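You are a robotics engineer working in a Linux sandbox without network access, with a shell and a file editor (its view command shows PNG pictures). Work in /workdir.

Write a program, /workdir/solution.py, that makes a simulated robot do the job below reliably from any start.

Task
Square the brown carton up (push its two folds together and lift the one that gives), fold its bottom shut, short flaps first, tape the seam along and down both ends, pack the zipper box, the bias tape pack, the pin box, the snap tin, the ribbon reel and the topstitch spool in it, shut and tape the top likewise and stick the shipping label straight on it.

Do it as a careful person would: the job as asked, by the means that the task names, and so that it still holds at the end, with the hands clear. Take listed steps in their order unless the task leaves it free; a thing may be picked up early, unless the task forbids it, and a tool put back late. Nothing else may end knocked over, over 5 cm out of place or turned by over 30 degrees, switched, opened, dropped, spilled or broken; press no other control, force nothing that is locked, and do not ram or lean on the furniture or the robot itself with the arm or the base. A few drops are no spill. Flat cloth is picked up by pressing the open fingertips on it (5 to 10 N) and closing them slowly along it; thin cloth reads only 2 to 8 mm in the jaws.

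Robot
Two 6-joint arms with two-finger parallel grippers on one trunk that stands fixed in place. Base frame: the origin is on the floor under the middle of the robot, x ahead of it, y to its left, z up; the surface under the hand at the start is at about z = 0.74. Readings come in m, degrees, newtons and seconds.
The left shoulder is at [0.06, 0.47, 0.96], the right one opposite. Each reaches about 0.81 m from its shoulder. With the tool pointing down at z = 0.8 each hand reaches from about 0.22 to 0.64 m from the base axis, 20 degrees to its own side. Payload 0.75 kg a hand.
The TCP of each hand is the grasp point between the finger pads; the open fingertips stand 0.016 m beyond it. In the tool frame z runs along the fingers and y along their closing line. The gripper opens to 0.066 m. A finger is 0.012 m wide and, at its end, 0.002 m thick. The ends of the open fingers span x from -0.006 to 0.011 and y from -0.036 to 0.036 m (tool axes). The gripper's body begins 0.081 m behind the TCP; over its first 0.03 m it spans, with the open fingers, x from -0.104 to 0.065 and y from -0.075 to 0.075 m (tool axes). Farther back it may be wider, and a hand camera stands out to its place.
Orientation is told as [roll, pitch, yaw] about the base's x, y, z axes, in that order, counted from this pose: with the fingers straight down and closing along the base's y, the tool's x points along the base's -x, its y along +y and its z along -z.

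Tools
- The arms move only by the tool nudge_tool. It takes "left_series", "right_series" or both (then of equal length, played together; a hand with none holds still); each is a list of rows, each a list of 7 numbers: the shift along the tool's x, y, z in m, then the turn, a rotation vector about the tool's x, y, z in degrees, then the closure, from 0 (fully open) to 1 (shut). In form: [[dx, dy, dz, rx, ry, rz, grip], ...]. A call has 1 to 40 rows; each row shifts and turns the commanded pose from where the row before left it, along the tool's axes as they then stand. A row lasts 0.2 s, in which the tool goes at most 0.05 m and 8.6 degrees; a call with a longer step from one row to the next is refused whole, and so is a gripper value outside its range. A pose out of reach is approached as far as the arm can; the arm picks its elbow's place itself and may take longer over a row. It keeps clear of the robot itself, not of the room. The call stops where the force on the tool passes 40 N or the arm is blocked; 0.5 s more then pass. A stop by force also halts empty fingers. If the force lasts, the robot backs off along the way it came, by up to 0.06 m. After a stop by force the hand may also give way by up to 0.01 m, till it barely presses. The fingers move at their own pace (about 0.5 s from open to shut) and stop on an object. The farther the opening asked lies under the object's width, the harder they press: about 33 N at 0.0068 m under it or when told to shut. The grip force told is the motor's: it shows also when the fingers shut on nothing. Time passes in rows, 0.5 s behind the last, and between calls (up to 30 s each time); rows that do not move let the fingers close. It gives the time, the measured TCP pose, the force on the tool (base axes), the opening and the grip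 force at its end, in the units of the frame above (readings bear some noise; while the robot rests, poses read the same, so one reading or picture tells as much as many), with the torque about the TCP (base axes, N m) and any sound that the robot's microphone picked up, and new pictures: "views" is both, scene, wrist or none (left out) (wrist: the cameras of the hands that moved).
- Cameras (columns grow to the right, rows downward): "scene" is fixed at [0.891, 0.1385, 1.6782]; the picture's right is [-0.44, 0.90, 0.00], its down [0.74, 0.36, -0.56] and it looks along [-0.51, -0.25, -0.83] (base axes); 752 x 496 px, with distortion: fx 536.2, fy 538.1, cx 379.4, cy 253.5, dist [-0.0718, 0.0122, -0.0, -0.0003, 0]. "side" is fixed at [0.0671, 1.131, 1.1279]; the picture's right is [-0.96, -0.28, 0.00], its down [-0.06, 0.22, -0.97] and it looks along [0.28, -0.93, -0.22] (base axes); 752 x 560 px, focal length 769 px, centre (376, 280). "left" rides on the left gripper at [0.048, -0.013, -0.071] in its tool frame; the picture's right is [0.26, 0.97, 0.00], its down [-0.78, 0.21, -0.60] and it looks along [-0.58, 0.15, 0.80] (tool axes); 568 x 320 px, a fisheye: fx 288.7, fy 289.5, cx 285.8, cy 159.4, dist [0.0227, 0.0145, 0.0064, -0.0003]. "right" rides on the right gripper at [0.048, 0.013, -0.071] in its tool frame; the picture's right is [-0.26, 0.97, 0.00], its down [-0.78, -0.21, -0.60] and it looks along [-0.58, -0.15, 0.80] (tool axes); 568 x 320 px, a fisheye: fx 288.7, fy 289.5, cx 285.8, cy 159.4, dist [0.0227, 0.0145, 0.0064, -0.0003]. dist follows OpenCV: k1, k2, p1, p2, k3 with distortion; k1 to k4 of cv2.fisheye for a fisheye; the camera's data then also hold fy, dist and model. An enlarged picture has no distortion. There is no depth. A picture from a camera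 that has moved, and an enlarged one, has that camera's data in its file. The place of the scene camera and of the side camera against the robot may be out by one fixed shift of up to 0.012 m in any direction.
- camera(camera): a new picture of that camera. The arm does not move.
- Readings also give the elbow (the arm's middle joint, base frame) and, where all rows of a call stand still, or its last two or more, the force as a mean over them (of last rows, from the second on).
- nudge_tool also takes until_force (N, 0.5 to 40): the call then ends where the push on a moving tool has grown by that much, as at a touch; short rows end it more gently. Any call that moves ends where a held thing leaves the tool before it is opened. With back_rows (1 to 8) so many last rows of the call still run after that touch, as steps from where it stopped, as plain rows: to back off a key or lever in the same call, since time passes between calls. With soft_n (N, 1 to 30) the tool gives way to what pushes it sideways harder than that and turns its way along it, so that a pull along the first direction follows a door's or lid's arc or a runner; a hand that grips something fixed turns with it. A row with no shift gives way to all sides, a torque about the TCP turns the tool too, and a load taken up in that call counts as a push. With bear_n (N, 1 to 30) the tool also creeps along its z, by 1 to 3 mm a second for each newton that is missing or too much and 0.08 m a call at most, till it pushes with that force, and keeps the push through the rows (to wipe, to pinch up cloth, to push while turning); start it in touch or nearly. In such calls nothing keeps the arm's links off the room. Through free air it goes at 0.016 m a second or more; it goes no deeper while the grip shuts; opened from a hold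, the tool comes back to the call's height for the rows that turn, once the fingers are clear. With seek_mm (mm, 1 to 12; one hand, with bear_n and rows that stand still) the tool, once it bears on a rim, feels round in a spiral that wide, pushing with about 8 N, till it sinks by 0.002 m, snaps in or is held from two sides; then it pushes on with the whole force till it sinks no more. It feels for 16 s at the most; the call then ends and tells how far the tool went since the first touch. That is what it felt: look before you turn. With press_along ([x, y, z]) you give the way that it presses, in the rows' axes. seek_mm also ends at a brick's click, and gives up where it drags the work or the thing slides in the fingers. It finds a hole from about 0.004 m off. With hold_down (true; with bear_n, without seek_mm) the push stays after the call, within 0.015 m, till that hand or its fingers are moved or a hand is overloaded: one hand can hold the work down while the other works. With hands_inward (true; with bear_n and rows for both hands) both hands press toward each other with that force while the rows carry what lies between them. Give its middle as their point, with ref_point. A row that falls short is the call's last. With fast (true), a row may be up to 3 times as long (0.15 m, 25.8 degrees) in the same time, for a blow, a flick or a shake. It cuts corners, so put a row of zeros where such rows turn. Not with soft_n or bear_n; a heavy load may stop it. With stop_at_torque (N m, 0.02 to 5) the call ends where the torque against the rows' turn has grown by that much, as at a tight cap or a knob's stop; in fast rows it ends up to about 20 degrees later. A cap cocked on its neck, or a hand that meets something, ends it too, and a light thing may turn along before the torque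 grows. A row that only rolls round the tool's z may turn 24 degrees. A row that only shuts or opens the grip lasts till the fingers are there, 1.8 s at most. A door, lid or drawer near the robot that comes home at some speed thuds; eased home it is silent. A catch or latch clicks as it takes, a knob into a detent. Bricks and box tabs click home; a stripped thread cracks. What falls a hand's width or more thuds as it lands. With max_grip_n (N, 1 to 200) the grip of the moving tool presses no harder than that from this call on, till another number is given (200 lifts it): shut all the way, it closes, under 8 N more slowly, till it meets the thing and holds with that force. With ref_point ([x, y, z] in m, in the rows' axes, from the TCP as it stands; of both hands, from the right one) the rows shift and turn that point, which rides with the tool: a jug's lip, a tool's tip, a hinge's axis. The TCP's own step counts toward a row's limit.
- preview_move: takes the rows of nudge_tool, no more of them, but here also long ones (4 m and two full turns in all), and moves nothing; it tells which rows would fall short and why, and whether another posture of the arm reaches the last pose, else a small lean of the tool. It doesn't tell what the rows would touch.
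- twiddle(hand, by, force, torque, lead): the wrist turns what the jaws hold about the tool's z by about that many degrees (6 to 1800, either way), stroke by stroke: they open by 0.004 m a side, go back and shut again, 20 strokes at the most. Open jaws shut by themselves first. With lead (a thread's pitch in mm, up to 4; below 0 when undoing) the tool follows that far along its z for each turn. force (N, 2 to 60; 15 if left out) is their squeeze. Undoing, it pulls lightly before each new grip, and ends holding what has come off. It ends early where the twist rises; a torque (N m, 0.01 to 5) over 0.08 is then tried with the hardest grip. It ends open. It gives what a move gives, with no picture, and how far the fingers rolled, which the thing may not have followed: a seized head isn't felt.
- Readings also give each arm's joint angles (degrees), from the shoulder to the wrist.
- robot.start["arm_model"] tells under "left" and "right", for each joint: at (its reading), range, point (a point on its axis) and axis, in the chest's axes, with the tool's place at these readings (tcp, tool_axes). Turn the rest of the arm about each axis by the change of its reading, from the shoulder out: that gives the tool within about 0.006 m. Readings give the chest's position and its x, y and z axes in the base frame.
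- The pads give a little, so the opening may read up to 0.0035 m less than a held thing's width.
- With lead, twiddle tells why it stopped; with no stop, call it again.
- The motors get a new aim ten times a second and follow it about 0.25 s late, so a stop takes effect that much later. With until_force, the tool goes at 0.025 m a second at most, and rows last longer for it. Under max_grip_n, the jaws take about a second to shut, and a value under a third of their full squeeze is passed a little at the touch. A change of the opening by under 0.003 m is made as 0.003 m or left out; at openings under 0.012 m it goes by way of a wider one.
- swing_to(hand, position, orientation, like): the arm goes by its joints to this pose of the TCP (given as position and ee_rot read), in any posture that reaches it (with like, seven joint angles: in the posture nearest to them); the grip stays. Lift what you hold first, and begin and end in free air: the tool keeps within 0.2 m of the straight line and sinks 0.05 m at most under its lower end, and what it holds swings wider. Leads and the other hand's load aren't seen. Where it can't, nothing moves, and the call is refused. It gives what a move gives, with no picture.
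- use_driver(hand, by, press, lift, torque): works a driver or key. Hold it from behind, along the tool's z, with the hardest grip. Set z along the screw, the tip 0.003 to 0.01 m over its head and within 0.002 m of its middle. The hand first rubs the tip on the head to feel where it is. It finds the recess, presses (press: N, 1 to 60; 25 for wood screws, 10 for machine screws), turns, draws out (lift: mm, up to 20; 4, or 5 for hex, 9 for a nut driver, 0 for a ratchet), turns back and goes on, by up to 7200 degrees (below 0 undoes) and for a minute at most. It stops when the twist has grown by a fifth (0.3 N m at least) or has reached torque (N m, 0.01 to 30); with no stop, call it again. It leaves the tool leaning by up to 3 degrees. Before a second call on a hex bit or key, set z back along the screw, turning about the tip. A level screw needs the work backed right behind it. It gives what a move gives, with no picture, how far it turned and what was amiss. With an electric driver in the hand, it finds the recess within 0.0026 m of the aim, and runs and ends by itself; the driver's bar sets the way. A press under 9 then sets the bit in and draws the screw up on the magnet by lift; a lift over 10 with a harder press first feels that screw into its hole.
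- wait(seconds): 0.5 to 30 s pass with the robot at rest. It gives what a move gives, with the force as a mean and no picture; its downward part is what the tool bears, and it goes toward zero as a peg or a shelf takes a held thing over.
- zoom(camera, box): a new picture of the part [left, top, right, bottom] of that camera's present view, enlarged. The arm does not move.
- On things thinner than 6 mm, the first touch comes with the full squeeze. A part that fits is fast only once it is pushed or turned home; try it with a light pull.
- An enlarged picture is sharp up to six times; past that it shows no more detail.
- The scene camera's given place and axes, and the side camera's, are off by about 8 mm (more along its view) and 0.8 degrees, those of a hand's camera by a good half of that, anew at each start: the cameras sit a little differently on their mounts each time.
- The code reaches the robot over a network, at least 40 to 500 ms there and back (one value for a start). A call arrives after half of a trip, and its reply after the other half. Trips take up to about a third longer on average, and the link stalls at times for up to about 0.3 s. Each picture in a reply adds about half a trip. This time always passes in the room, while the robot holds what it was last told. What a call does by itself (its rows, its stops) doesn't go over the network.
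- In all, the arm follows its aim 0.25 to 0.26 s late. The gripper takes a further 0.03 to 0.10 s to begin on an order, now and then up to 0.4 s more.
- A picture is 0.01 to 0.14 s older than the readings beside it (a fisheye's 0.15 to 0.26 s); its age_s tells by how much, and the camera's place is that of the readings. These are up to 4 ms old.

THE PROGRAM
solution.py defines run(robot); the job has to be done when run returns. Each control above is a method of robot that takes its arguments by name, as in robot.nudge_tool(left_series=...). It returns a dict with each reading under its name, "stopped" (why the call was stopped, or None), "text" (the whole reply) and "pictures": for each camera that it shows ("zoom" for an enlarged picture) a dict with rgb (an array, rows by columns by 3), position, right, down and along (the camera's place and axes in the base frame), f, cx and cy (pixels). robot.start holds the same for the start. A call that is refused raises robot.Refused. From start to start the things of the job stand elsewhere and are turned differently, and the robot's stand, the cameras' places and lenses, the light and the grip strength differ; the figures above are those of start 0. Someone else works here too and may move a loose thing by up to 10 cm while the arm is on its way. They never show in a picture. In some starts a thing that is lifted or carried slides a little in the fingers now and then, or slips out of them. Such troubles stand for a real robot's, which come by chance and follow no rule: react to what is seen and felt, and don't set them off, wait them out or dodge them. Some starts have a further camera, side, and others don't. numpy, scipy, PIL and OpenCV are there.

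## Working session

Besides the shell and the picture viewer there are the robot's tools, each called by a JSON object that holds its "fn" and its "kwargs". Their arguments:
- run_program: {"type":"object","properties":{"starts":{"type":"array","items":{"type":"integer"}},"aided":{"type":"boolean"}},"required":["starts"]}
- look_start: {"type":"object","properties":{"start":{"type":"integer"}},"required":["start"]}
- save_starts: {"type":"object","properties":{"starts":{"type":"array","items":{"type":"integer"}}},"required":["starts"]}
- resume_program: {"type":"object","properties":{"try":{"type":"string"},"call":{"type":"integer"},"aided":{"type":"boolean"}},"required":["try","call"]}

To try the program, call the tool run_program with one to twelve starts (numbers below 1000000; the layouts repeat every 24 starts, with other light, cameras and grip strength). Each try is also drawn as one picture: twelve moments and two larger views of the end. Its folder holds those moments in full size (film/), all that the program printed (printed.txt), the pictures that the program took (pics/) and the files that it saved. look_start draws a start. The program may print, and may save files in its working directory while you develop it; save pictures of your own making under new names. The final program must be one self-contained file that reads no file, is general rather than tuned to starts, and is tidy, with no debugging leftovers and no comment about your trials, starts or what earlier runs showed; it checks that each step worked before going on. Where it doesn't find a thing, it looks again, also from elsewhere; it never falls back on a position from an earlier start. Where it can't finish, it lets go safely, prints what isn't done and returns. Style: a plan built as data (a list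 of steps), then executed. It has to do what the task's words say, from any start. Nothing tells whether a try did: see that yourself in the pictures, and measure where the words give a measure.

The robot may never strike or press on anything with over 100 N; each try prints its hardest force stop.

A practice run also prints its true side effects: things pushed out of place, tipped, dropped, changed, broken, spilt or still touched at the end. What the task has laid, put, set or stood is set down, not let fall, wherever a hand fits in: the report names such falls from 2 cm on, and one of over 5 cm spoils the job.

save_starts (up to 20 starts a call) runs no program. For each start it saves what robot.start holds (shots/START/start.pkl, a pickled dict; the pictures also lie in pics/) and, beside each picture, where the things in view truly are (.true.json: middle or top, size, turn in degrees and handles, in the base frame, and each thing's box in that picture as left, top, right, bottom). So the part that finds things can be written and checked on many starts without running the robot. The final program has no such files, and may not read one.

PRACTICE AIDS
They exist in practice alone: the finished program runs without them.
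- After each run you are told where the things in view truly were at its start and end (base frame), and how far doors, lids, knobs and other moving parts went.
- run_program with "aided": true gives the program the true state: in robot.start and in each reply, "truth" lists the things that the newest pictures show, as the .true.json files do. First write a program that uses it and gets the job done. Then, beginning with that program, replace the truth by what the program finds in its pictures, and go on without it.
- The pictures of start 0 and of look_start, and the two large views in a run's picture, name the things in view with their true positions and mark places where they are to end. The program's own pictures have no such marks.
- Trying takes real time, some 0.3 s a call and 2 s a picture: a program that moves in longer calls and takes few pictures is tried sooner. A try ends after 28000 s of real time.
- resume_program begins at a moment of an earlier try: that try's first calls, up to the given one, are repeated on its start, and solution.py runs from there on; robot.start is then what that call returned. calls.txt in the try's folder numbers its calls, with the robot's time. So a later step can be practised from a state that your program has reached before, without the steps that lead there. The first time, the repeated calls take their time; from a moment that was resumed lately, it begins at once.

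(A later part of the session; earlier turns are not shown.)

```bash
cd /workdir && sed -n 420,740p dev/job.py
```

```text
        """The left fingertips slip over the edge of the lower long flap at this height, and press it on the table.

        Returns how much higher than that flap they came down; None if they hold it."""
        def rest_height():
            return (self.left.p + self.left.R @ SHUT_BLADE)[2] - TABLE - floor

        rig, flat, steadied = self.rig, self.flat, self.shear < 10
        rig.swing(left=self.on_ledge(flat, -0.017, 0.1), right=self.pressing(flat, 0.11, 1, 0.2 - 0.12 * steadied))
        if steadied:
            rig.move(right=self.pressing(flat, 0.11, 1, 0.02))
            rig.move(right=self.pressing(flat, 0.11, 1), speed=0.05, free=())
        floor = self.touch_table('left', lambda z: self.on_ledge(flat, -0.017, z), SHUT_BLADE, 0.007)
        before = self.on_ledge(flat, -0.017, floor + height)
        rig.move(left=before, speed=0.04)
        rig.settle(left=before[:2], within=0.0012)
        rig.move(left=[self.on_ledge(flat, y, floor + z) for y, z in ((0.01, height), (0.012, 0), (0.011, -0.0055))],
                 speed=0.03, free=())
        miss = rest_height() - 0.004
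        self.eyes.peek(f'floor {floor:.4f} height {height:.4f} landed {rest_height():.4f}')
        rig.move(right=self.pressing(flat, 0.11, 1, 0.2 - 0.11 * steadied), speed=0.12)
        if abs(miss) > 0.003:
            self.leave_ledge(flat)
            return miss
        rig.move(left=self.on_ledge(flat, 0.013, floor - 0.018), speed=0.03, free=())
        return None

    def leave_ledge(self, flat):
        height = (self.left.p + self.left.R @ SHUT_BLADE)[2] - TABLE
        self.rig.move(left=[self.on_ledge(flat, y, height + z) for y, z in ((0.012, 0.004), (-0.025, 0.012))], speed=0.05)
        self.rig.move(left=self.on_ledge(flat, -0.04, 0.16))

    def lift_fold(self):
        """Lifts the right fold and swings it far over, so that the tube springs back to nearly square."""
        def arc(*angles):
            return [self.scooping(flat, angle, np.interp(angle, (0, 40), (0.156, 0.15)), level) for angle in angles]

        rig, flat, held_at = self.rig, self.flat, self.left.p[2]
        angle = max(0, self.shear - 10)
        rig.swing(right=self.scooping(flat, angle, 0.192, 0.1))
        level = 0 if angle else self.touch_table('right', lambda z: self.scooping(flat, 0, 0.192, z), OPEN_BLADE, 0.003)
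        for level in (level + 0.0005, level + 0.002):
            rig.move(right=[self.scooping(flat, angle, 0.192, level)] + arc(angle), speed=0.025, free=(), until_force=40)
            if not rig.reply['stopped']:
                break
        for top, speed in ((angle + 14, 0.05), (angle + 40, 0.1), (142, 0.12)):
            rig.move(right=arc(*np.arange(top, angle, -7)[::-1]), speed=speed, free=())
            self.eyes.peek(f'lifted {top} left {self.left.p[2] - held_at:.4f}')
            angle = top
            if not -0.0015 < self.left.p[2] - held_at < 0.006:
                break
        lowest = angle / 4
        rig.move(right=arc(*np.linspace(angle, lowest, 9)), speed=0.12)
        rig.move(right=[self.scooping(flat, lowest, 0.2, 0.005), self.scooping(flat, 35, 0.21, 0.14)], speed=0.15)
        self.leave_ledge(flat)

    def square_up(self):
        self.line_up()
        if self.shear < 8:
            self.push_folds()
        height = 0.005
        for _ in range(8):
            self.line_up()
            if self.shear > 66:
                return
            if miss := self.hold_ledge(height + 0.003 * (self.shear > 10)):
                height = np.clip(height - 0.002 * np.sign(miss), 0, 0.009)
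            else:
                self.lift_fold()
        raise Setback('the carton is not squared up')

    def pinch(self, *sides):
        """Shuts the jaws on a flap."""
        self.rig.move(**{side: (None, None, 1) for side in sides}, rest=4, free=(), max_grip_n=FULL_GRIP)
        self.eyes.peek('pinched')
        if not all(0.001 < self.rig.arms[side].width < 0.007 for side in sides):
            raise Setback('the jaws missed a flap')

    def stand_up(self):
        """Pinches both short bottom flaps of the lying tube and stands it on the bench, bottom up.

        One flap is bent in between the long ones before letting go, to keep the tube square."""
        def holding(place, tilt, grip, radius=0.055, lift=0.0, steeper=0, fold=5):
            middle = place(0, 0, lift + FLAT_EDGE * sind(tilt) + 0.089 * cosd(tilt))
            B, share, poses = place.R @ rot(X * -tilt), tilt / 90, {}
            for side, end, bend, spin in (('left', -1, 20 * share, 0), ('right', 1, -fold * share, min(0, 24 * share - 8))):
                F = rot(Z * end * bend)
                poses[side] = (middle + B @ (vec(end * HALF_LENGTH, -0.05, 0.01) - F @ Y * radius),
                               B @ F @ attitude(90, 77 + 6 * share - steeper, spin), grip)
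            return poses

        rig = self.rig
        self.look_at_flat()
        start = Frame(self.flat(0.099 * cosd(self.shear) / sind(self.shear), 0, 0), self.flat.yaw)
        rig.swing(**holding(start, 25, 0, 0.14, 0.03))
        rig.move(**holding(start, 0, 0, 0.112, 0.01, steeper=7))
        rig.move(**holding(start, 0, 0), speed=0.08)
        self.pinch(*SIDES)
        path = [holding(Frame(start.toward(BENCH, share).origin, start.toward(BENCH, share ** 2).yaw), 90 * share, 1,
                        lift=0.015) for share in np.linspace(0, 1, 12)]
        rig.move(**together(path), speed=0.1, spin=25, free=())
        rig.move(**holding(BENCH, 90, 1, lift=-0.003), speed=0.04, rest=2, free=())
        rig.move(right=[holding(BENCH, 90, 1, fold=fold)['right'] for fold in (15, 30, 45, 45, 30, 20)], speed=0.1, spin=25,
                 free=())
        rig.move(**holding(BENCH, 90, 0.4, fold=20), rest=3)
        rig.move(**holding(BENCH, 90, 0.4, 0.115, steeper=-8, fold=20), speed=0.1)
        self.carton, self.rim, self.flaps = BENCH, BOTTOM_UP, vec(0, 18, 0, -5)

    @staticmethod
    def rolled(place, roll, point, R, grip, lift=0.0):
        """A pose that is fixed to the carton, given from its middle when bottom up, as the carton is rolled over."""
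        B = place.R @ rot(X * roll)
        middle = place(0, 0, lift + 0.0945 * abs(cosd(roll)) + 0.089 * abs(sind(roll)))
        return middle + B @ point, B @ R, grip

    def on_foot(self, place, roll, x, grip, lift=0.0):
        """The left jaws across the end of a long top flap, on which the carton stands while it is bottom up."""
        return self.rolled(place, roll, vec(x, 0.09, -0.0495), attitude(0, 60), grip, lift)

    def pinch_foot(self):
        """One left finger pushes the short top flap in, against the right hand; then the jaws shut on the long one."""
        def backing(gap, lift=0.0):
            return at(start(HALF_LENGTH + 0.004 + gap, 0.06, 0.088 + lift), start.R @ attitude(152, 45, 90), TIP, 1)

        rig, start = self.rig, self.carton
        rig.swing(['left'], left=self.on_foot(start, 0, -0.21, 0.25, 0.17), right=backing(0.05, 0.17))
        rig.move(left=self.on_foot(start, 0, -0.17, 0.25, 0.02), right=backing(0.03))
        rig.move(left=self.on_foot(start, 0, -0.15, 0.25), right=backing(-0.004), speed=0.06, free=('left',))
        rig.move(left=self.on_foot(start, 0, -0.098, 0.25), right=backing(-0.012), speed=0.04, free=())
        self.pinch('left')
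        rig.move(right=[backing(0.04), backing(0.06, 0.17), (vec(0.45, -0.42, 1.05), attitude(40, 30))])

    def brace_feet(self):
        """Bends a short top flap in between the long ones, so that these cannot give way under the carton.

        If a long one was in its way, the carton is first pressed on that flap and drawn off it."""
        self.look_at_carton()
        if self.attempt:
            self.slide_carton(Frame(self.carton(0, 0.022, -0.014), self.carton.yaw))
            self.look_at_carton()
        self.pinch_foot()
        self.rig.move(left=self.on_foot(self.carton, 0, -0.104, 1), speed=0.04, free=())
        self.rig.move(left=(None, None, 0.6), rest=2, free=())
        self.rig.move(left=self.on_foot(self.carton, 0, -0.17, 0.6), speed=0.06)
        self.rig.move(left=self.on_foot(self.carton, 0, -0.21, 0.6, 0.2))

    # ------------------------------------------------------------ flaps

    def fold_short_flaps(self):
        def poses(angle, lift=0.0):
            lean = np.interp(angle, (0, 90, 120), (38, 28, 18))
            aside = np.interp(angle, (0, 70), (20, 3))
            R = {'left': self.carton.R @ attitude(0, lean, -90),
                 'right': self.carton.R @ rot(Y * (lean - 12)) @ attitude(90, aside)}
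            return {side: at(self.flap_point(False, end, angle, 0.055) + Z * lift, R[side], TIP, 1)
                    for side, end in (('left', -1), ('right', 1))}

        self.look_at_carton()
        self.rig.swing(**poses(-40, 0.08))
        self.rig.move(**poses(-40))
        self.rig.move(**together([poses(angle) for angle in (-10, 20, 45, 70, 90, 115)]), speed=0.1, free=())
        self.rig.move(**together([poses(angle) for angle in (90, 65, 40)] + [poses(20, 0.06)]), speed=0.12)
        self.flaps[list(SHORT)] = 57
        self.look_at_carton()
        if self.flaps[list(SHORT)].min() < 40:
            raise Setback('a short flap did not fold')

    def crease(self, end, narrowest):
        """Squeezes a short flap toward the inside of its wall."""
        def jaws(inside, height, width):
            place = self.carton(end * (0.12 - inside + width / 2), 0.012, self.rim + height)
            return at(place, self.carton.R @ attitude(90, 12), TIP, closure(width))

        self.rig.move(right=[jaws(0.045, 0.11, OPENING), jaws(0.045, 0.06, OPENING)])
        self.rig.move(right=jaws(0.045, -0.035, OPENING), speed=0.08, free=())
        closing = [jaws(width / 2 + 0.001, -0.035, width) for width in np.linspace(0.05, narrowest, 4)]
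        self.rig.move(right=closing, speed=0.02, rest=3, free=(), max_grip_n=FULL_GRIP)
        self.eyes.peek('shut')
        self.rig.move(right=jaws(0.04, -0.035, OPENING), rest=2, free=())
        self.rig.move(right=jaws(0.04, 0.11, OPENING), speed=0.12)

    def crease_short_flaps(self):
        """Creases the short flaps until they stay down by themselves."""
        for narrowest in (0.018, 0.012, 0.008, 0.008):
            if self.flaps[list(SHORT)].min() < 85:
                self.rig.move(left=(vec(0.3, 0.24, 1.05), attitude(-50, 25)))
                for flap, end in zip(SHORT, (1, -1)):
                    if self.flaps[flap] < 85:
                        self.crease(end, narrowest)
                        self.flaps[flap] = 90
                self.look_at_carton()
        if self.flaps[list(SHORT)].min() < 80:
            raise Setback('the short flaps do not stay down')

    def on_seam(self, height):
        """The left hand's open fingertips on both long flaps."""
        return at(self.carton(-0.04, 0, self.rim + height), self.carton.R @ attitude(-13, 40), TIP, 0)

    def on_far_flap(self, angle, lead=0.004, lift=0.0):
        R = self.carton.R @ rot(X * np.interp(angle, (-40, 20), (-25, 0))) @ attitude(-13, 40)
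        return at(self.flap_point(True, 1, angle, 0.065, -0.03, lead) + Z * lift, R, TIP, 1)

    def on_near_flap(self, angle, lead=0.004, lift=0.0):
        R = self.carton.R @ attitude(105, np.interp(angle, (-30, 90), (32, 45)), 90)
        return at(self.flap_point(True, -1, angle, 0.062, 0.035, lead) + Z * lift, R, TIP, 1)

    def fold_stiff_flaps(self):
        """The right hand holds the near long flap while the left folds the far one; then the right folds its own."""
        def hold(y, height, grip):
            return self.astride(self.carton, y, height, grip)

        def outside(angle, gap, lift=0.0):
            edge = self.flap_point(True, 1, angle, FLAP, -0.03)
            return at(edge + self.carton.R @ vec(0, gap - 0.002, lift - 0.022), far(angle)[1], TIP, 1)

        rig, far, near = self.rig, self.on_far_flap, self.on_near_flap
        spread = max(0, -self.flaps[list(LONG)].mean()) * (self.flaps[list(LONG)].mean() < -6)
        reach = HALF_WIDTH + FLAP * sind(spread)
        depth = FLAP * cosd(spread) - 0.008
        rig.swing(left=outside(-spread, 0.025, 0.07), right=hold(0.012 - reach, 0.125, 0))
        rig.move(left=outside(-spread, 0.025), right=hold(0.012 - reach, depth, 0), speed=0.1)
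        if spread:
            rig.move(left=[outside(-spread * share, -0.008 * (share < 1)) for share in (1, 0.6, 0.3, 0)],
                     right=[hold(0.033 - HALF_WIDTH - FLAP * sind(spread * share) + 0.008 * (share < 1),
                                 depth + (0.062 - depth) * (1 - share), 0) for share in (1, 0.6, 0.3, 0)],
                     speed=0.06, free=())
        rig.move(right=[hold(0.02 * bool(spread) - HALF_WIDTH, 0.06, 0.5), hold(-HALF_WIDTH, 0.058, 0.8)], speed=0.04, free=())
        self.pinch('right')
        start, path = self.carton, []
        for share in (0.25, 0.5, 0.75, 1):
            self.carton = start.toward(BENCH, share)
            path.append({'left': outside(0, 0.012), 'right': hold(-HALF_WIDTH, 0.058, 1)})
        rig.move(**together(path), speed=0.06, spin=20, free=())
        rig.move(left=[far(angle) for angle in (0, 20, 40, 60, 75, 90)] + [far(90, 0.024)], speed=0.1, free=())
        rig.move(right=hold(-HALF_WIDTH, 0.058, 0.3), rest=2, free=())
        rig.move(right=hold(-HALF_WIDTH - 0.01, 0.125, 0.3))
        rig.swing(right=near(-50, -0.03, 0.085))
        rig.move(right=near(-50, -0.03, 0.02))
        rig.move(right=[near(angle) for angle in (-30, 0, 20, 40, 60, 75, 90)] + [near(90, 0.016)], speed=0.1, free=())

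    def fold_long_flaps(self):
        """Folds the long flaps, at once if they were folded before; the left hand then holds both down."""
        rig, far, near = self.rig, self.on_far_flap, self.on_near_flap
        if self.attempt:
            self.look_at_carton()
        if self.flaps[NEAR] < 20:
            self.fold_stiff_flaps()
        else:
            rig.swing(left=far(20, 0, 0.06), right=near(20, 0, 0.06))
            rig.move(left=[far(angle) for angle in (20, 45, 70, 90)] + [far(90, 0.012)],
                     right=[near(angle) for angle in (20, 45, 70, 90)] + [near(90, 0.016)], speed=0.08, free=())
        self.flaps[:] = 90
        self.eyes.peek('both held')
        self.see_carton(SIDES, LONG)
        rig.move(left=[far(90, -0.004), self.on_seam(0.009)], speed=0.05, rest=2, free=())
        rig.move(left=self.on_seam(-0.02), speed=0.05, free=())
        rig.move(right=[near(angle, -0.004) for angle in (70, 40, 0)])
        self.view(right=(self.carton(0, 0, self.rim / 2 + 0.03), 55, 45, 0.36))
        self.see_carton(SIDES, LONG)
        if self.flaps.min() < 78:
            raise Setback('the long flaps are not down')

    # ------------------------------------------------------------ turning the carton over

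    def lay_on_side(self):
        rig = self.rig
        self.look_at_carton(())
        self.pinch_foot()
        rig.move(left=[self.on_foot(self.carton.toward(BENCH, share), 90 * share, -0.11, 1,
                                    0.004 * min(1, 8 * share, 8 - 8 * share)) for share in np.linspace(0, 1, 13)[1:]],
                 speed=0.1, spin=25, rest=2, free=())
        rig.move(left=(None, None, 0.6), rest=2, free=())
        rig.move(left=self.on_foot(BENCH, 90, -0.17, 0.6), speed=0.08)
        rig.move(left=(self.left.p + vec(-0.04, 0.1, 0.06),))

    def set_upright(self):
        """The left hand rolls the carton on its bottom by the free edge of the upper long flap."""
        def holding(place, roll, back, grip, lift=0.0):
            return self.rolled(place, roll, vec(-0.07 - back, HALF_WIDTH, -0.075 - back), rot(X * 180) @ attitude(0, 45),
                               grip, lift)

        rig = self.rig
        self.view(left=(BENCH(0, -0.02, 0.12), -62, 42, 0.41), right=(BENCH(0, -0.02, 0.12), 45, 50, 0.39))
        start = self.eyes.carton(self.eyes.take(*SIDES), BENCH, vec(0, -0.044, 0.089), 90, self.flaps, 0, ())[0]
        rig.swing(left=holding(start, 90, 0.09, 0.4, 0.04))
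        rig.move(left=holding(start, 90, 0.04, 0.4))
        rig.move(left=holding(start, 90, 0, 0.4), speed=0.08)
        self.pinch('left')
        rig.move(left=[holding(start.toward(BENCH, min(1, 3 * share)), 90 + 90 * share ** 1.5, 0, 1, 0.004 * (share < 1))
                       for share in np.linspace(0, 1, 12)[1:]], speed=0.1, spin=25, rest=2, free=())
        rig.move(left=(None, None, 0.6), rest=2, free=())
        rig.move(left=holding(BENCH, 180, 0.06, 0.6), speed=0.08)
        self.carton, self.rim, self.flaps = BENCH, UPRIGHT, vec(0, 0, 0, 10)

    def astride(self, place, y, height, grip):
        """The right hand from above, its jaws across the near long flap."""
        return place(0.02, y, self.rim + height), place.R @ attitude(90, 0, 90), grip

    def slide_carton(self, end):
        """Takes the open carton to a place by its near long flap."""
        rig, start = self.rig, self.carton
        rig.swing(right=self.astride(start, -HALF_WIDTH, 0.125, 0.2))
        rig.move(right=self.astride(start, -HALF_WIDTH, 0.058, 0.2), speed=0.1)
        self.pinch('right')
        pressed = Frame((*start.origin[:2], end.origin[2]), start.yaw)
        rig.move(right=[self.astride(pressed.toward(end, share), -HALF_WIDTH, 0.058, 1) for share in (0, 0.5, 1)],
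                 speed=0.06, spin=20, rest=1, free=())
        self.carton = Frame((*end.origin[:2], TABLE), end.yaw)
        rig.move(right=self.astride(self.carton, -HALF_WIDTH, 0.058, 0.4), rest=2, free=())
        rig.move(right=self.astride(self.carton, -HALF_WIDTH, 0.125, 0.4))

    def centre_carton(self):
        for _ in range(3):
            self.look_at_carton()
            if self.carton.gap(BENCH) < 0.012 and abs(self.carton.yaw - BENCH.yaw) < 3:
                return
            self.slide_carton(BENCH)
        raise Setback('the carton does not slide to its place')

    def spread_long_flaps(self):
        """Bends the long flaps outward, so that the hand fits into the carton."""
        def hooks(share, off, lift=0.0):
```

```bash
cd /workdir && sed -n 740,1024p dev/job.py
```

```text
        def hooks(share, off, lift=0.0):
            return {side: at(self.flap_point(True, wall, start - (90 + start) * share, 0.06, -0.01 * wall, off) + Z * lift,
                             self.carton.R @ R, TIP, 1)
                    for side, wall, start, R in (('left', 1, self.flaps[FAR], attitude(-5, 41)),
                                                 ('right', -1, self.flaps[NEAR], attitude(90, 10, 90)))}

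        self.rig.swing(**hooks(0, 0.018, 0.06))
        self.rig.move(**hooks(0, 0.018), speed=0.08)
        self.rig.move(**together([hooks(share, -0.004) for share in np.linspace(0, 1, 6)]), speed=0.08, free=())
        self.rig.move(**together([hooks(share, 0.01) for share in (0.8, 0.55, 0.3)] + [hooks(0.2, 0.01, 0.07)]), speed=0.1)
        self.flaps[list(LONG)] = -46
        self.look_at_carton()
        self.rig.move(left=LEFT_ASIDE)
        if self.flaps[list(LONG)].max() > -35:
            raise Setback('the long flaps do not stay open')

    # ------------------------------------------------------------ tape

    def gun_path(self, gun):
        """From lying in a place to standing on its nose: turned toward the arm, then rolled up."""
        def nose_down(place, G):
            return vec(place[0], place[1], TABLE + (G @ (GUN_GRIP - GUN_NOSE))[2]), G @ GUN_TO_TOOL

        start, end = gun(*GUN_GRIP), self.right.shoulder + rot(Z * GUN_BEARING) @ X * GUN_REACH
        turn = 180 + GUN_BEARING - gun.yaw
        turning = [nose_down(start + (end - start) * share - Y * 0.05 * np.sin(np.pi * share),
                             rot(Z * (gun.yaw + share * turn)) @ rot(Y * min(3, 12 * share)))
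                   for share in np.linspace(0, 1, 13)]
        rolling = [nose_down(end, rot(Z * (180 + GUN_BEARING)) @ rot(Y * pitch)) for pitch in np.linspace(3, 90, 12)]
        return turning, rolling

    def look_at_gun(self):
        self.gun = self.look_at_tool('right', 'tape gun', self.gun, 10, 68, 0.3)

    def grip_gun(self):
        """Grips the lying gun by its handle. Returns how far the hand had to lean to reach it."""
        rig = self.rig
        for _ in range(3):
            self.look_at_gun()
            place = self.gun(*GUN_GRIP)
            bearing = self.right.bearing(place)
            yaw = bearing + np.clip((self.gun.yaw - bearing) % 360, 11, 349)
            self.gun = Frame(place - rot(Z * yaw) @ GUN_GRIP, yaw)
            lean = max(0, 230 * (np.linalg.norm((place - self.right.shoulder)[:2]) - 0.54))
            R = rot(rot(Z * bearing) @ Y * -lean) @ self.gun.R @ GUN_TO_TOOL
            rig.swing(right=(place - R[:, 2] * 0.12, R, 0))
            rig.move(right=(place - R[:, 2] * 0.06, R))
            rig.move(right=(place, R), speed=0.08)
            rig.settle(right=(place, R))
            rig.move(right=(None, None, 1), rest=4, free=(), max_grip_n=FULL_GRIP)
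            if self.holds('right', HANDLE_WIDTH):
                return lean
            self.release_gun()
        raise Setback('the tape gun could not be gripped')

    def release_gun(self):
        self.rig.move(right=(None, None, 0), rest=3, free=())
        self.rig.move(right=(self.right.goal[0] + Z * 0.12,))

    def slide_gun(self, x, y):
        """Slides the gripped gun along the table, and lets go."""
        end = Frame((x, y, self.gun.origin[2]), self.gun.yaw)
        self.rig.move(right=(end(*GUN_GRIP), end.R @ GUN_TO_TOOL), speed=0.1, free=())
        self.release_gun()
        self.gun = end

    def move_gun_aside(self):
        """Makes room for the flat carton; the gun goes back to its own place after its first use."""
        if self.gun.origin[1] > GUN_ASIDE + 0.02:
            self.grip_gun()
            self.slide_gun(self.gun.origin[0], GUN_ASIDE)
            self.look_at_gun()

    def take_gun(self):
        rig = self.rig
        if self.grip_gun():
            self.slide_gun(*self.gun.toward(self.gun_home, 0.7).origin[:2])
            self.grip_gun()
        turning, rolling = self.gun_path(self.gun)
        rig.move(right=turning[1:], speed=0.15, free=())
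        self.right.weight, self.right.weight_at = 0.6, vec(0.07, -0.02, 0)
        rig.move(right=rolling[1:], speed=0.15, spin=35, free=())
        rig.move(right=(rolling[-1][0] + Z * (self.rim - 0.08),), speed=0.15, free=())
        if not self.holds('right', HANDLE_WIDTH):
            raise Setback('the tape gun slipped from the fingers')

    def return_gun(self):
        turning, rolling = self.gun_path(self.gun_home)
        place, R = rolling[-1]
        self.rig.move(right=[(vec(0.43, -0.25, TABLE + self.rim + 0.26),), (place + Z * (self.rim - 0.03), R),
                             (place + Z * 0.02, R)], speed=0.15, free=())
        self.rig.move(right=[(p + Z * 0.002, R) for p, R in rolling[::-1]], speed=0.15, spin=35, free=())
        self.right.weight = 0.0
        self.rig.move(right=turning[-2::-1], speed=0.15, free=())
        self.release_gun()
        self.gun = self.gun_home
        self.look_at_gun()

    def roll(self, x, z, pitch, y=0.0):
        """The roller's middle at a place by the carton's top face, the gun pitched forward by an angle."""
        G = self.carton.R @ rot(Y * pitch) @ GUN_UPRIGHT
        return at(self.carton(x, y + self.aside, self.rim + 0.004 + z), G @ GUN_TO_TOOL, self.roller)

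    def steer(self, gain, height=None):
        """The left camera tells how far the roller is beside the seam; a share of that is made up from now on."""
        point = self.carton.local(self.right.p + self.right.R @ self.roller)
        guess = vec(point[0] + 0.005, 0, point[2] if height is None else self.rim + height)
        seen = self.eyes.roller(self.eyes.take('left'), self.carton, self.rim, guess,
                                self.carton.R.T @ self.right.R @ GUN_TO_TOOL.T)
        if seen is not None:
            self.aside = np.clip(self.aside - gain * seen[1], -0.025, 0.025)

    def dab(self, end, x, z, pitch, firmness):
        """Presses the roller on an end wall until tape is heard to come off the roll, or until the arm gives this far."""
        deeper = 0.0
        for _ in range(3):
            self.rig.move(right=self.roll(x - end * deeper, z, pitch), speed=0.05, rest=1, free=())
            stuck = self.rig.heard('rip')
            lag = end * (self.carton.local(self.right.p + self.right.R @ self.roller)[0] - x) + deeper
            self.eyes.peek(f'dab {deeper:.3f} {z:.3f} lag {lag:.3f}')
            if stuck or lag > firmness - 0.002:
                break
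            deeper += min(0.01, firmness - lag)
        return stuck

    def tape_wall(self, end, x, back, heights, pitch):
        """Dabs the tape on an end wall at each height; once more, and harder, if too little of it came off the roll."""
        for firmness in (0.018, 0.024)[self.attempt > 0:]:
            stuck = 0
            for z in heights:
                self.rig.move(right=self.roll(x + end * back, z + 0.004, pitch), speed=0.08, free=())
                stuck += self.dab(end, x, z, pitch, firmness)
                self.rig.move(right=self.roll(x + end * back, z, pitch), speed=0.06, free=())
            if stuck >= 3:
                return

    def lay_tape(self):
        """Up the far end wall, along the seam and down the near one, while the left hand holds the flaps."""
        rig, self.aside = self.rig, 0.0
        rig.move(right=[self.roll(0.2, 0.03, 0, -0.08), self.roll(0.13, 0.035, 20), self.roll(0.11, 0.035, 40)],
                 speed=0.12, free=())
        self.steer(0.8)
        rig.move(right=[self.roll(0.155, 0.03, 40), self.roll(0.16, -0.03, 45)], speed=0.12, free=())
        self.tape_wall(1, 0.113, 0.034, (-0.042, -0.028, -0.014, 0, 0.014), 45)
        rig.move(right=[self.roll(0.135, 0.04, 43), self.roll(0.112, 0.04, 42)], speed=0.05, free=())
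        self.steer(0.8)
        rig.move(right=self.roll(0.111, 0, 36), speed=0.04, free=())
        for x, z, pitch in ((0.1, -0.006, 24), (0.08, -0.008, 8), (0.05, -0.009, -5), (0.02, -0.01, -18)):
            rig.move(right=self.roll(x, z, pitch), speed=0.04, free=())
            self.steer(0.7, 0.016)
        R = self.carton.R @ attitude(-47, 50)
        rig.move(left=[self.on_seam(0.045), at(self.carton(-0.04, 0.06, self.rim + 0.045), R, TIP, 1)], speed=0.08)
        rig.move(left=at(self.carton(-0.028, 0.062, self.rim - 0.036), R, TIP, 1), speed=0.05, free=())
        self.aside += (0.005, 0.011, -0.003, 0.005)[self.attempt]
        rig.move(right=self.roll(-0.05, -0.016, -26), speed=0.04, free=())
        self.eyes.peek('three quarters')
        rig.move(right=[self.roll(-0.11, -0.018, -30), self.roll(-0.135, -0.016, -34)], speed=0.04, free=())
        self.eyes.peek('end')
        self.aside += 0.004
        rig.move(right=[self.roll(-0.15, -0.005, -46), self.roll(-0.155, 0.004, -60)], speed=0.04, free=())
        self.tape_wall(-1, -0.112, 0.04, (0.01, -0.004, -0.018, -0.032, -0.044), -60)
        rig.move(right=[self.roll(-0.17, -0.04, -35), self.roll(-0.18, 0.1, -10)], speed=0.08, free=())
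        rig.move(left=[at(self.carton(-0.04, 0.08, self.rim + 0.05), R, TIP, 1), (vec(0.42, 0.25, 1.05), R)], speed=0.15)

    def check_tape(self):
        """Counts the spots of the seam, and of the end walls below it, that are seen without tape."""
        pictures = self.look_at_carton(())
        self.view(left=(self.carton(-HALF_LENGTH, 0, self.rim - 0.02), self.carton.yaw - 25, 45, 0.28),
                  right=(self.carton(HALF_LENGTH, 0, self.rim - 0.02), self.carton.yaw + 145, 40, 0.26))
        pictures += self.eyes.take(*SIDES)
        across = self.carton.R @ Y
        top = self.eyes.taped(pictures, np.array([self.carton(x, 0, self.rim + 0.004) for x in np.linspace(-0.108, 0.108, 12)]),
                              across, Z)
        legs = np.array([self.eyes.taped(pictures, np.array([self.carton(end * 0.124, 0, self.rim - z) for z in (0.012, 0.028, 0.044)]),
                                         across, self.carton.R @ X * end) for end in (1, -1)])
        self.eyes.note(f'tape {top.round(1)} legs {legs[0].round(2)} {legs[1].round(2)}')
        bare = np.sum(top < 0.2) + np.sum(legs < 0.11)
        if bare > (0, 2, 4, 6)[self.attempt]:
            raise Setback('the tape has gaps')
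        if bare:
            print('Not quite done: the tape is short at an end.')

    # ------------------------------------------------------------ label

    def stick_label(self):
        rig = self.rig
        label = self.label = self.look_at_tool('left', 'label', self.label, self.label.yaw - 10, 55, 0.24)
        R = attitude(label.yaw, 72, -90)
        rig.swing(left=(label(-0.057, 0, 0.05) - R[:, 2] * 0.06, R, 0.55))
        rig.move(left=(label(-0.085, 0, 0.008), R))
        self.eyes.peek('label', 'left')
        rig.move(left=(label(-0.055, 0, 0.003), R), speed=0.06)
        rig.move(left=(None, None, 1), rest=4, free=(), max_grip_n=FULL_GRIP)
        rig.move(left=[(label(-0.055, 0, 0.03), R), (label(-0.045, 0, 0.07), R), (label(-0.045, 0, 0.14), R)],
                 speed=0.06, free=())
        top = Frame(self.carton(0, 0.036, self.rim + 0.004), self.carton.yaw)
        R = top.R @ attitude(0, 72, -90)
        press = top.R @ attitude(90, 35)
        rig.move(left=(top(-0.042, 0, 0.1), R), speed=0.12)
        self.eyes.peek('over', *SIDES)
        rig.swing(right=at(top(0.04, -0.05, 0.09), press, TIP, 0))
        rig.move(left=(top(-0.042, 0, 0.07), R), speed=0.06)
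        rig.move(left=[(top(-0.042, 0, 0.056), R), (top(-0.05, 0, 0.035), R), (top(-0.054, 0, 0.02), R)], speed=0.03)
        rig.move(right=[at(top(0.035, 0, 0.05), press, TIP, 1), at(top(0.035, 0, -0.012), press, TIP, 1)],
                 speed=0.06, free=())
        rig.move(left=(None, None, 0.75), rest=2)
        rig.move(left=[(top(-0.09, 0, 0.025), R), (top(-0.14, 0.02, 0.08), R)], speed=0.05)
        rig.move(right=at(top(0.035, 0, 0.02), press, TIP, 1), speed=0.06)
        for x in (0.015, -0.005, -0.025, -0.045):
            rig.move(right=[at(top(x, 0, z), press, TIP, 1) for z in (0.02, -0.012, -0.012, 0.02)], speed=0.06)
        rig.move(right=at(top(0, -0.03, 0.1), press, TIP, 1))

    def check_label(self):
        pictures = self.look_at_carton(())
        label = self.eyes.stuck_label(pictures, Frame(self.carton(0, 0.036, self.rim + 0.004), self.carton.yaw))
        if not label or abs(label.yaw - self.carton.yaw) > 10:
            raise Setback('the label is not straight on the carton')

    # ------------------------------------------------------------ working through the plan

    def let_go(self):
        """Puts down what the hands hold and draws them back."""
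        self.rig.regain()
        if self.right.weight and self.holds('right', HANDLE_WIDTH):
            self.rig.move(right=(self.right.p + Z * 0.08,), speed=0.08, free=())
            self.return_gun()
        self.right.weight = 0.0
        for side, arm in self.rig.arms.items():
            if arm.grip == 1 and arm.width > 0.012:
                self.rig.move(**{side: (vec(*arm.p[:2], TABLE + 0.022),)}, until_force=8)
            if arm.grip == 1:
                self.rig.move(**{side: (None, None, closure(arm.width + 0.02))}, rest=3)
            self.rig.move(**{side: (arm.p - 0.06 * arm.R[:, 2],)}, speed=0.08)
        self.rise()

    def do(self, name, *arguments):
        getattr(self, name)(*arguments)

    def carry_out(self, stage):
        """Does the steps of a stage in turn; after a setback it lets go and begins the stage anew."""
        for self.attempt in range(TRIES):
            try:
                for step in stage:
                    self.do(*step)
                return True
            except Exception as setback:
                print(f'Setback in "{describe(step)}": {setback}')
                self.eyes.note(None)
            for _ in range(2):
                    self.let_go()
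                    break
        return False


# ---------------------------------------------------------------- the plan: stages, each a list of steps

SHUT_AND_TAPE = [[('fold_short_flaps',)],
                 [('crease_short_flaps',)],
                 [('fold_long_flaps',), ('take_gun',), ('lay_tape',), ('return_gun',), ('check_tape',)]]
PLAN = [[('survey',)],
        [('clear_table',), ('move_gun_aside',)],
        [('square_up',), ('stand_up',)],
        [('brace_feet',)],
        *SHUT_AND_TAPE,
        [('lay_on_side',)],
        [('set_upright',)],
        [('centre_carton',), ('spread_long_flaps',)],
        *[[('pack', name)] for name in SLOTS],
        *SHUT_AND_TAPE,
        [('stick_label',), ('check_label',)]]


def describe(step):
    return ' '.join(step).replace('_', ' ')


def run(robot):
    rig = Rig(robot)
    job = Job(rig, Eyes(rig))
    for index, stage in enumerate(PLAN):
        if not job.carry_out(stage):
            print('Not done:', ', '.join(describe(step) for rest in PLAN[index:] for step in rest))
            return
    print('The carton is packed, taped and labelled.')
```

```bash
cd /workdir && cat dev/core.py
```

```text
import re

import numpy as np
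from scipy.spatial.transform import Rotation

# ---------------------------------------------------------------- geometry

X, Y, Z = np.eye(3)
TOOL_DOWN = np.diag([-1.0, 1.0, -1.0])


def vec(*values):
    return np.array(values, float)


def unit(v):
    return np.asarray(v, float) / np.linalg.norm(v)


def rot(vector):
    """Rotation matrix of a rotation vector in degrees."""
    return Rotation.from_rotvec(np.array(vector, float), degrees=True).as_matrix()


def rotvec(matrix):
    return Rotation.from_matrix(matrix).as_rotvec(degrees=True)


def sind(angle):
    return np.sin(np.radians(angle))


def cosd(angle):
    return np.cos(np.radians(angle))


def wrap(angle, period=360.0):
    return (angle + period / 2) % period - period / 2


def attitude(heading, lean, spin=0.0):
    """Tool axes: fingers lean from straight down toward a heading, then spin about themselves.

    Without spin the jaws close across the heading and the camera is on the lower side."""
    return rot(Z * heading) @ rot(Y * -lean) @ TOOL_DOWN @ rot(Z * spin)


class Frame:
    """A place and a turn about the vertical."""

    def __init__(self, origin, yaw):
        self.origin, self.yaw, self.R = np.array(origin, float), yaw, rot(Z * yaw)

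    def __call__(self, x, y, z):
        return self.origin + self.R @ vec(x, y, z)

    def local(self, points):
        return (points - self.origin) @ self.R

    def toward(self, other, share):
        return Frame(self.origin + (other.origin - self.origin) * share, self.yaw + (other.yaw - self.yaw) * share)

    def gap(self, other):
        return np.linalg.norm((other.origin - self.origin)[:2])

    def clearance(self, size, points):
        """The least distance of points from a box, or a cylinder, that stands here."""
        q = self.local(points) - Z * size[2] / 2
        if size[0] == size[1]:
            out = np.c_[np.hypot(q[:, 0], q[:, 1]) - size[0] / 2, np.abs(q[:, 2]) - size[2] / 2]
        else:
            out = np.abs(q) - np.array(size) / 2
        return (np.linalg.norm(np.maximum(out, 0), axis=1) + np.minimum(out.max(axis=1), 0)).min()


# ---------------------------------------------------------------- arms

SIDES = ('left', 'right')
UPPER_ARM, FOREARM, HAND = vec(0.0595, 0, 0.3), 0.3, 0.2
JOINT_MIN, JOINT_MAX = vec(-170, -104, 6, -174, -104, -174), vec(170, 69, 176, 174, 125, 174)
WRIST_REACH = 0.593
ROW_SHIFT, ROW_TURN, CALL_ROWS = 0.0495, 8.5, 40
OPENING = 0.066
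COMPLIANCE = vec(0, 0.52, 1.25, 2.0, 2.0, 3.0)


class Setback(Exception):
    """A step did not come out as it should."""


def other_wrist(q):
    return q * vec(1, 1, 1, 1, -1, 1) + vec(0, 0, 0, 180, 0, 180)


class Arm:
    """Kinematics of one arm, and a model of how its soft joints trail their command."""

    def __init__(self, side):
        self.side = side
        self.sign = 1.0 if side == 'right' else -1.0
        self.shoulder = vec(0.06, -0.47 * self.sign, 0.96)
        self.way, self.offsets = np.zeros((2, 6))
        self.grip = 0.0
        self.weight, self.weight_at = 0.0, np.zeros(3)

    def read(self, reply):
        turn = Rotation.from_euler('xyz', reply[self.side + '_ee_rot'], degrees=True)
        self.told = (np.array(reply[self.side + '_position']), turn.as_matrix() @ TOOL_DOWN,
                     np.delete(np.array(reply[self.side + '_joint angles'], float), 2))
        self.p, self.R, self.q = self.corrected(*self.told)
        self.width = reply[self.side + '_width']
        self.force = np.array(reply[self.side + '_wrist_force'])

    def corrected(self, p, R, q):
        """Where the tool and the joints truly are at these readings."""
        read, true = self.chain(q), self.chain(q + self.offsets)
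        return p + true[0] - read[0], true[1] @ read[1].T @ R, q + self.offsets

    def chain(self, q):
        """Tool pose, joint axes and points on them."""
        waist = rot(Z * self.sign * q[0])
        upper = waist @ rot(Y * q[1])
        elbow = self.shoulder + upper @ UPPER_ARM
        fore = upper @ rot(Y * q[2]) @ rot(Z * self.sign * q[3])
        wrist = elbow + FOREARM * fore[:, 2]
        R = fore @ rot(Y * q[4]) @ rot(Z * self.sign * q[5])
        axes = np.array([self.sign * Z, waist[:, 1], waist[:, 1], self.sign * fore[:, 2], fore[:, 1],
                         self.sign * R[:, 2]])
        points = np.array([self.shoulder, self.shoulder, elbow, wrist, wrist, wrist])
        return wrist + HAND * R[:, 2], R, axes, points

    def joints(self, p, R, near=None):
        """Joint angles for a pose, in the wrist posture nearest to `near`; None if it is too far off."""
        w = p - HAND * R[:, 2] - self.shoulder
        a, b, d = np.linalg.norm(UPPER_ARM), FOREARM, np.linalg.norm(w)
        if d > a + b - 0.001:
            return None
        bend = np.arccos(np.clip((d * d - a * a - b * b) / (2 * a * b), -1, 1))
        rise = np.arctan2(np.hypot(w[0], w[1]), w[2]) - np.arctan2(b * np.sin(bend), a + b * np.cos(bend))
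        waist, crook = np.arctan2(w[1], w[0]), np.arctan2(UPPER_ARM[0], UPPER_ARM[2])
        M = (rot(Z * np.degrees(waist)) @ rot(Y * np.degrees(rise + bend))).T @ R
        q = np.degrees([self.sign * waist, rise - crook, bend + crook, self.sign * np.arctan2(M[1, 2], M[0, 2]),
                        np.arccos(np.clip(M[2, 2], -1, 1)), self.sign * np.arctan2(M[2, 1], -M[2, 0])])
        if near is None:
            return q
        options = [q, other_wrist(q)]
        return min((near + wrap(option - near) for option in options), key=lambda o: np.abs(o - near).sum())

    def bearing(self, place):
        return np.degrees(np.arctan2(*(place - self.shoulder)[1::-1]))

    def slack(self, p, R):
        """How much farther out the wrist could be at this pose."""
        return WRIST_REACH - np.linalg.norm(p - HAND * R[:, 2] - self.shoulder)

    def reaches(self, p, R):
        q = self.joints(p, R)
        return self.slack(p, R) > 0.004 and (q > JOINT_MIN).all() and (q < JOINT_MAX - 1).all()

    def lag(self, q, way):
        """How far each joint rests from its command after turning the given way: offset and sag less friction."""
        p, R, axes, points = self.chain(q)
        lever = -np.cross(axes, p - 0.11 * R[:, 2] - points)[:, 2]
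        burden = -np.cross(axes, p + R @ self.weight_at - points)[:, 2] * self.weight
        friction = vec(0.22, 0.33 + 1.7 * abs(lever[1]), 0.5, 0.18, 0.28, 0.22)
        return self.offsets + vec(0, 2.4, 1.3, 5.0, 3.0, 0) * lever + COMPLIANCE * burden - way * friction

    def rebase(self):
        """In free air the command follows from the readings."""
        self.goal = (self.p, self.R)
        self.goal_q = self.joints(self.p, self.R, self.q)
        if self.goal_q is None:
            self.goal_q = self.q
        self.aim = self.chain(self.goal_q - self.lag(self.goal_q, self.way))[:2]

    def solve(self, p, R, near=None):
        """Joint angles for a pose; one just out of reach is drawn toward the shoulder."""
        inward = unit(self.shoulder - p + HAND * R[:, 2])
        for self.short in np.arange(0, 0.09, 0.002):
            q = self.joints(p + inward * self.short, R, near)
            if q is not None and q[1] < JOINT_MAX[1] and (near is None or ((q > JOINT_MIN) & (q < JOINT_MAX)).all()):
                return q
        raise Setback(f'the {self.side} arm does not reach {np.round(p, 3)}')

    def command(self, p, R):
        """The pose to ask for, so that the arm comes to the one given."""
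        q = self.solve(p, R, self.goal_q)
        self.way = np.clip(self.way + (q - self.goal_q) / 0.15, -1, 1)
        self.goal, self.goal_q = (p, R), q
        return self.chain(q - self.lag(q, self.way))[:2]


def between(a, b, share):
    return a[0] + (b[0] - a[0]) * share, a[1] @ rot(rotvec(a[1].T @ b[1]) * share)


def together(poses):
    return {side: [pose[side] for pose in poses] for side in poses[0]}


def row_count(a, b, shift, turn):
    return max(1, int(np.ceil(max(np.linalg.norm(b[0] - a[0]) / shift,
                                  np.linalg.norm(rotvec(a[1].T @ b[1])) / turn) - 1e-6)))


class Rig:
    """Moves both hands through waypoints given in the base frame."""

    def __init__(self, robot):
        self.robot = robot
        self.arms = {side: Arm(side) for side in SIDES}
        self.left, self.right = self.arms['left'], self.arms['right']
        self.note(robot.start)
        for arm in self.arms.values():
            arm.rebase()
            arm.sent = arm.aim

    def note(self, reply):
        self.reply = reply
        for arm in self.arms.values():
            arm.read(reply)

    def heard(self, sound):
        return bool(re.search(rf'heard:.*\b{sound}', self.reply['text']))

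    def call(self, name, **arguments):
        return getattr(self.robot, name)(**arguments)

    def move(self, left=None, right=None, **options):
        """Waypoints are (place, axes, closure); None or a missing entry keeps the value before."""
        paths = {side: path if isinstance(path, list) else [path]
                 for side, path in zip(SIDES, (left, right)) if path is not None}
        for _ in range(6):
            paths = paths and self.follow(paths, **options)

    def follow(self, paths, speed=0.2, spin=38.0, free=SIDES, rest=0, **options):
        """`free` names the hands that end in free air. Returns what is left of the paths if the jaws ran empty."""
        rows, marks = {side: [] for side in paths}, []
        played = next(iter(rows.values()))
        for index in range(max(map(len, paths.values()))):
            starts, ends = {}, {}
            for side, path in paths.items():
                arm = self.arms[side]
                p, R, grip = (*path[min(index, len(path) - 1)], None, None)[:3]
                starts[side], arm.grip = arm.goal, arm.grip if grip is None else float(grip)
                ends[side] = (arm.goal[0] if p is None else p, arm.goal[1] if R is None else R, arm.grip)
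            count = max(row_count(starts[side], ends[side], speed * 0.2, spin * 0.2) for side in paths)
            for step in range(1, count + 1):
                self.add_rows(rows, {side: self.arms[side].command(*between(starts[side], ends[side], step / count))
                                     for side in paths})
            marks.append((len(played), ends))
        for _ in range(rest):
            self.add_rows(rows, {side: self.arms[side].aim for side in paths})
        for first in range(0, len(played), CALL_ROWS):
            series = {side + '_series': rows[side][first:first + CALL_ROWS] for side in paths}
            self.note(self.call('nudge_tool', views='none', **series, **options))
            if stopped := self.reply['stopped']:
                break
        for side in paths:
            arm = self.arms[side]
            if stopped or side in free:
                arm.rebase()
            if stopped:
                arm.aim = arm.told[:2]
            arm.sent = arm.aim
        if stopped and 'left the tool' in stopped and not self.right.weight:
            done = first + int((re.findall(r'row (\d+)', stopped) or [CALL_ROWS])[0])
            return together([ends for count, ends in marks if count >= done] or [marks[-1][1]])
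        if stopped and 'until_force' not in options:
            raise Setback(stopped)
        return None

    def regain(self):
        """Forgets moves that were planned but not made."""
        for arm in self.arms.values():
            arm.rebase()
            arm.aim = arm.sent

    def swing(self, flipped=(), **poses):
        """Takes hands through free air by their joints; `flipped` names those that end with the wrist bent back."""
        ends = {side: self.arms[side].solve(*pose[:2]) for side, pose in poses.items()}
        ends = {side: wrap(other_wrist(q)) if side in flipped or abs(q[3]) > 135 else q
                for side, q in ends.items()}
        count = int(max(np.abs(q - self.arms[side].goal_q).max() for side, q in ends.items()) / 4) + 1
        paths = {side: [(*self.arms[side].chain(between_joints)[:2], (*poses[side], None)[2])
                        for between_joints in np.linspace(self.arms[side].goal_q, q, count + 1)[1:]]
                 for side, q in ends.items()}
        self.move(**paths, speed=0.24, spin=42, rest=1)

    def add_rows(self, rows, aims):
        starts = {side: self.arms[side].aim for side in aims}
        count = max(row_count(starts[side], aims[side], ROW_SHIFT, ROW_TURN) for side in aims)
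        for side, aim in aims.items():
            arm = self.arms[side]
            for step in range(1, count + 1):
                (p, R), arm.aim = arm.aim, between(starts[side], aim, step / count)
                rows[side].append([*map(float, R.T @ (arm.aim[0] - p)), *map(float, rotvec(R.T @ arm.aim[1])),
                                   arm.grip])

    def settle(self, within=0.002, tries=3, **poses):
        """Corrects hands in free air until they read close to their poses."""
        for _ in range(tries):
            poses = {side: pose for side, pose in poses.items()
                     if np.linalg.norm(self.arms[side].p - pose[0]) > within}
            if not poses:
                return
            self.move(**poses, rest=1)
```

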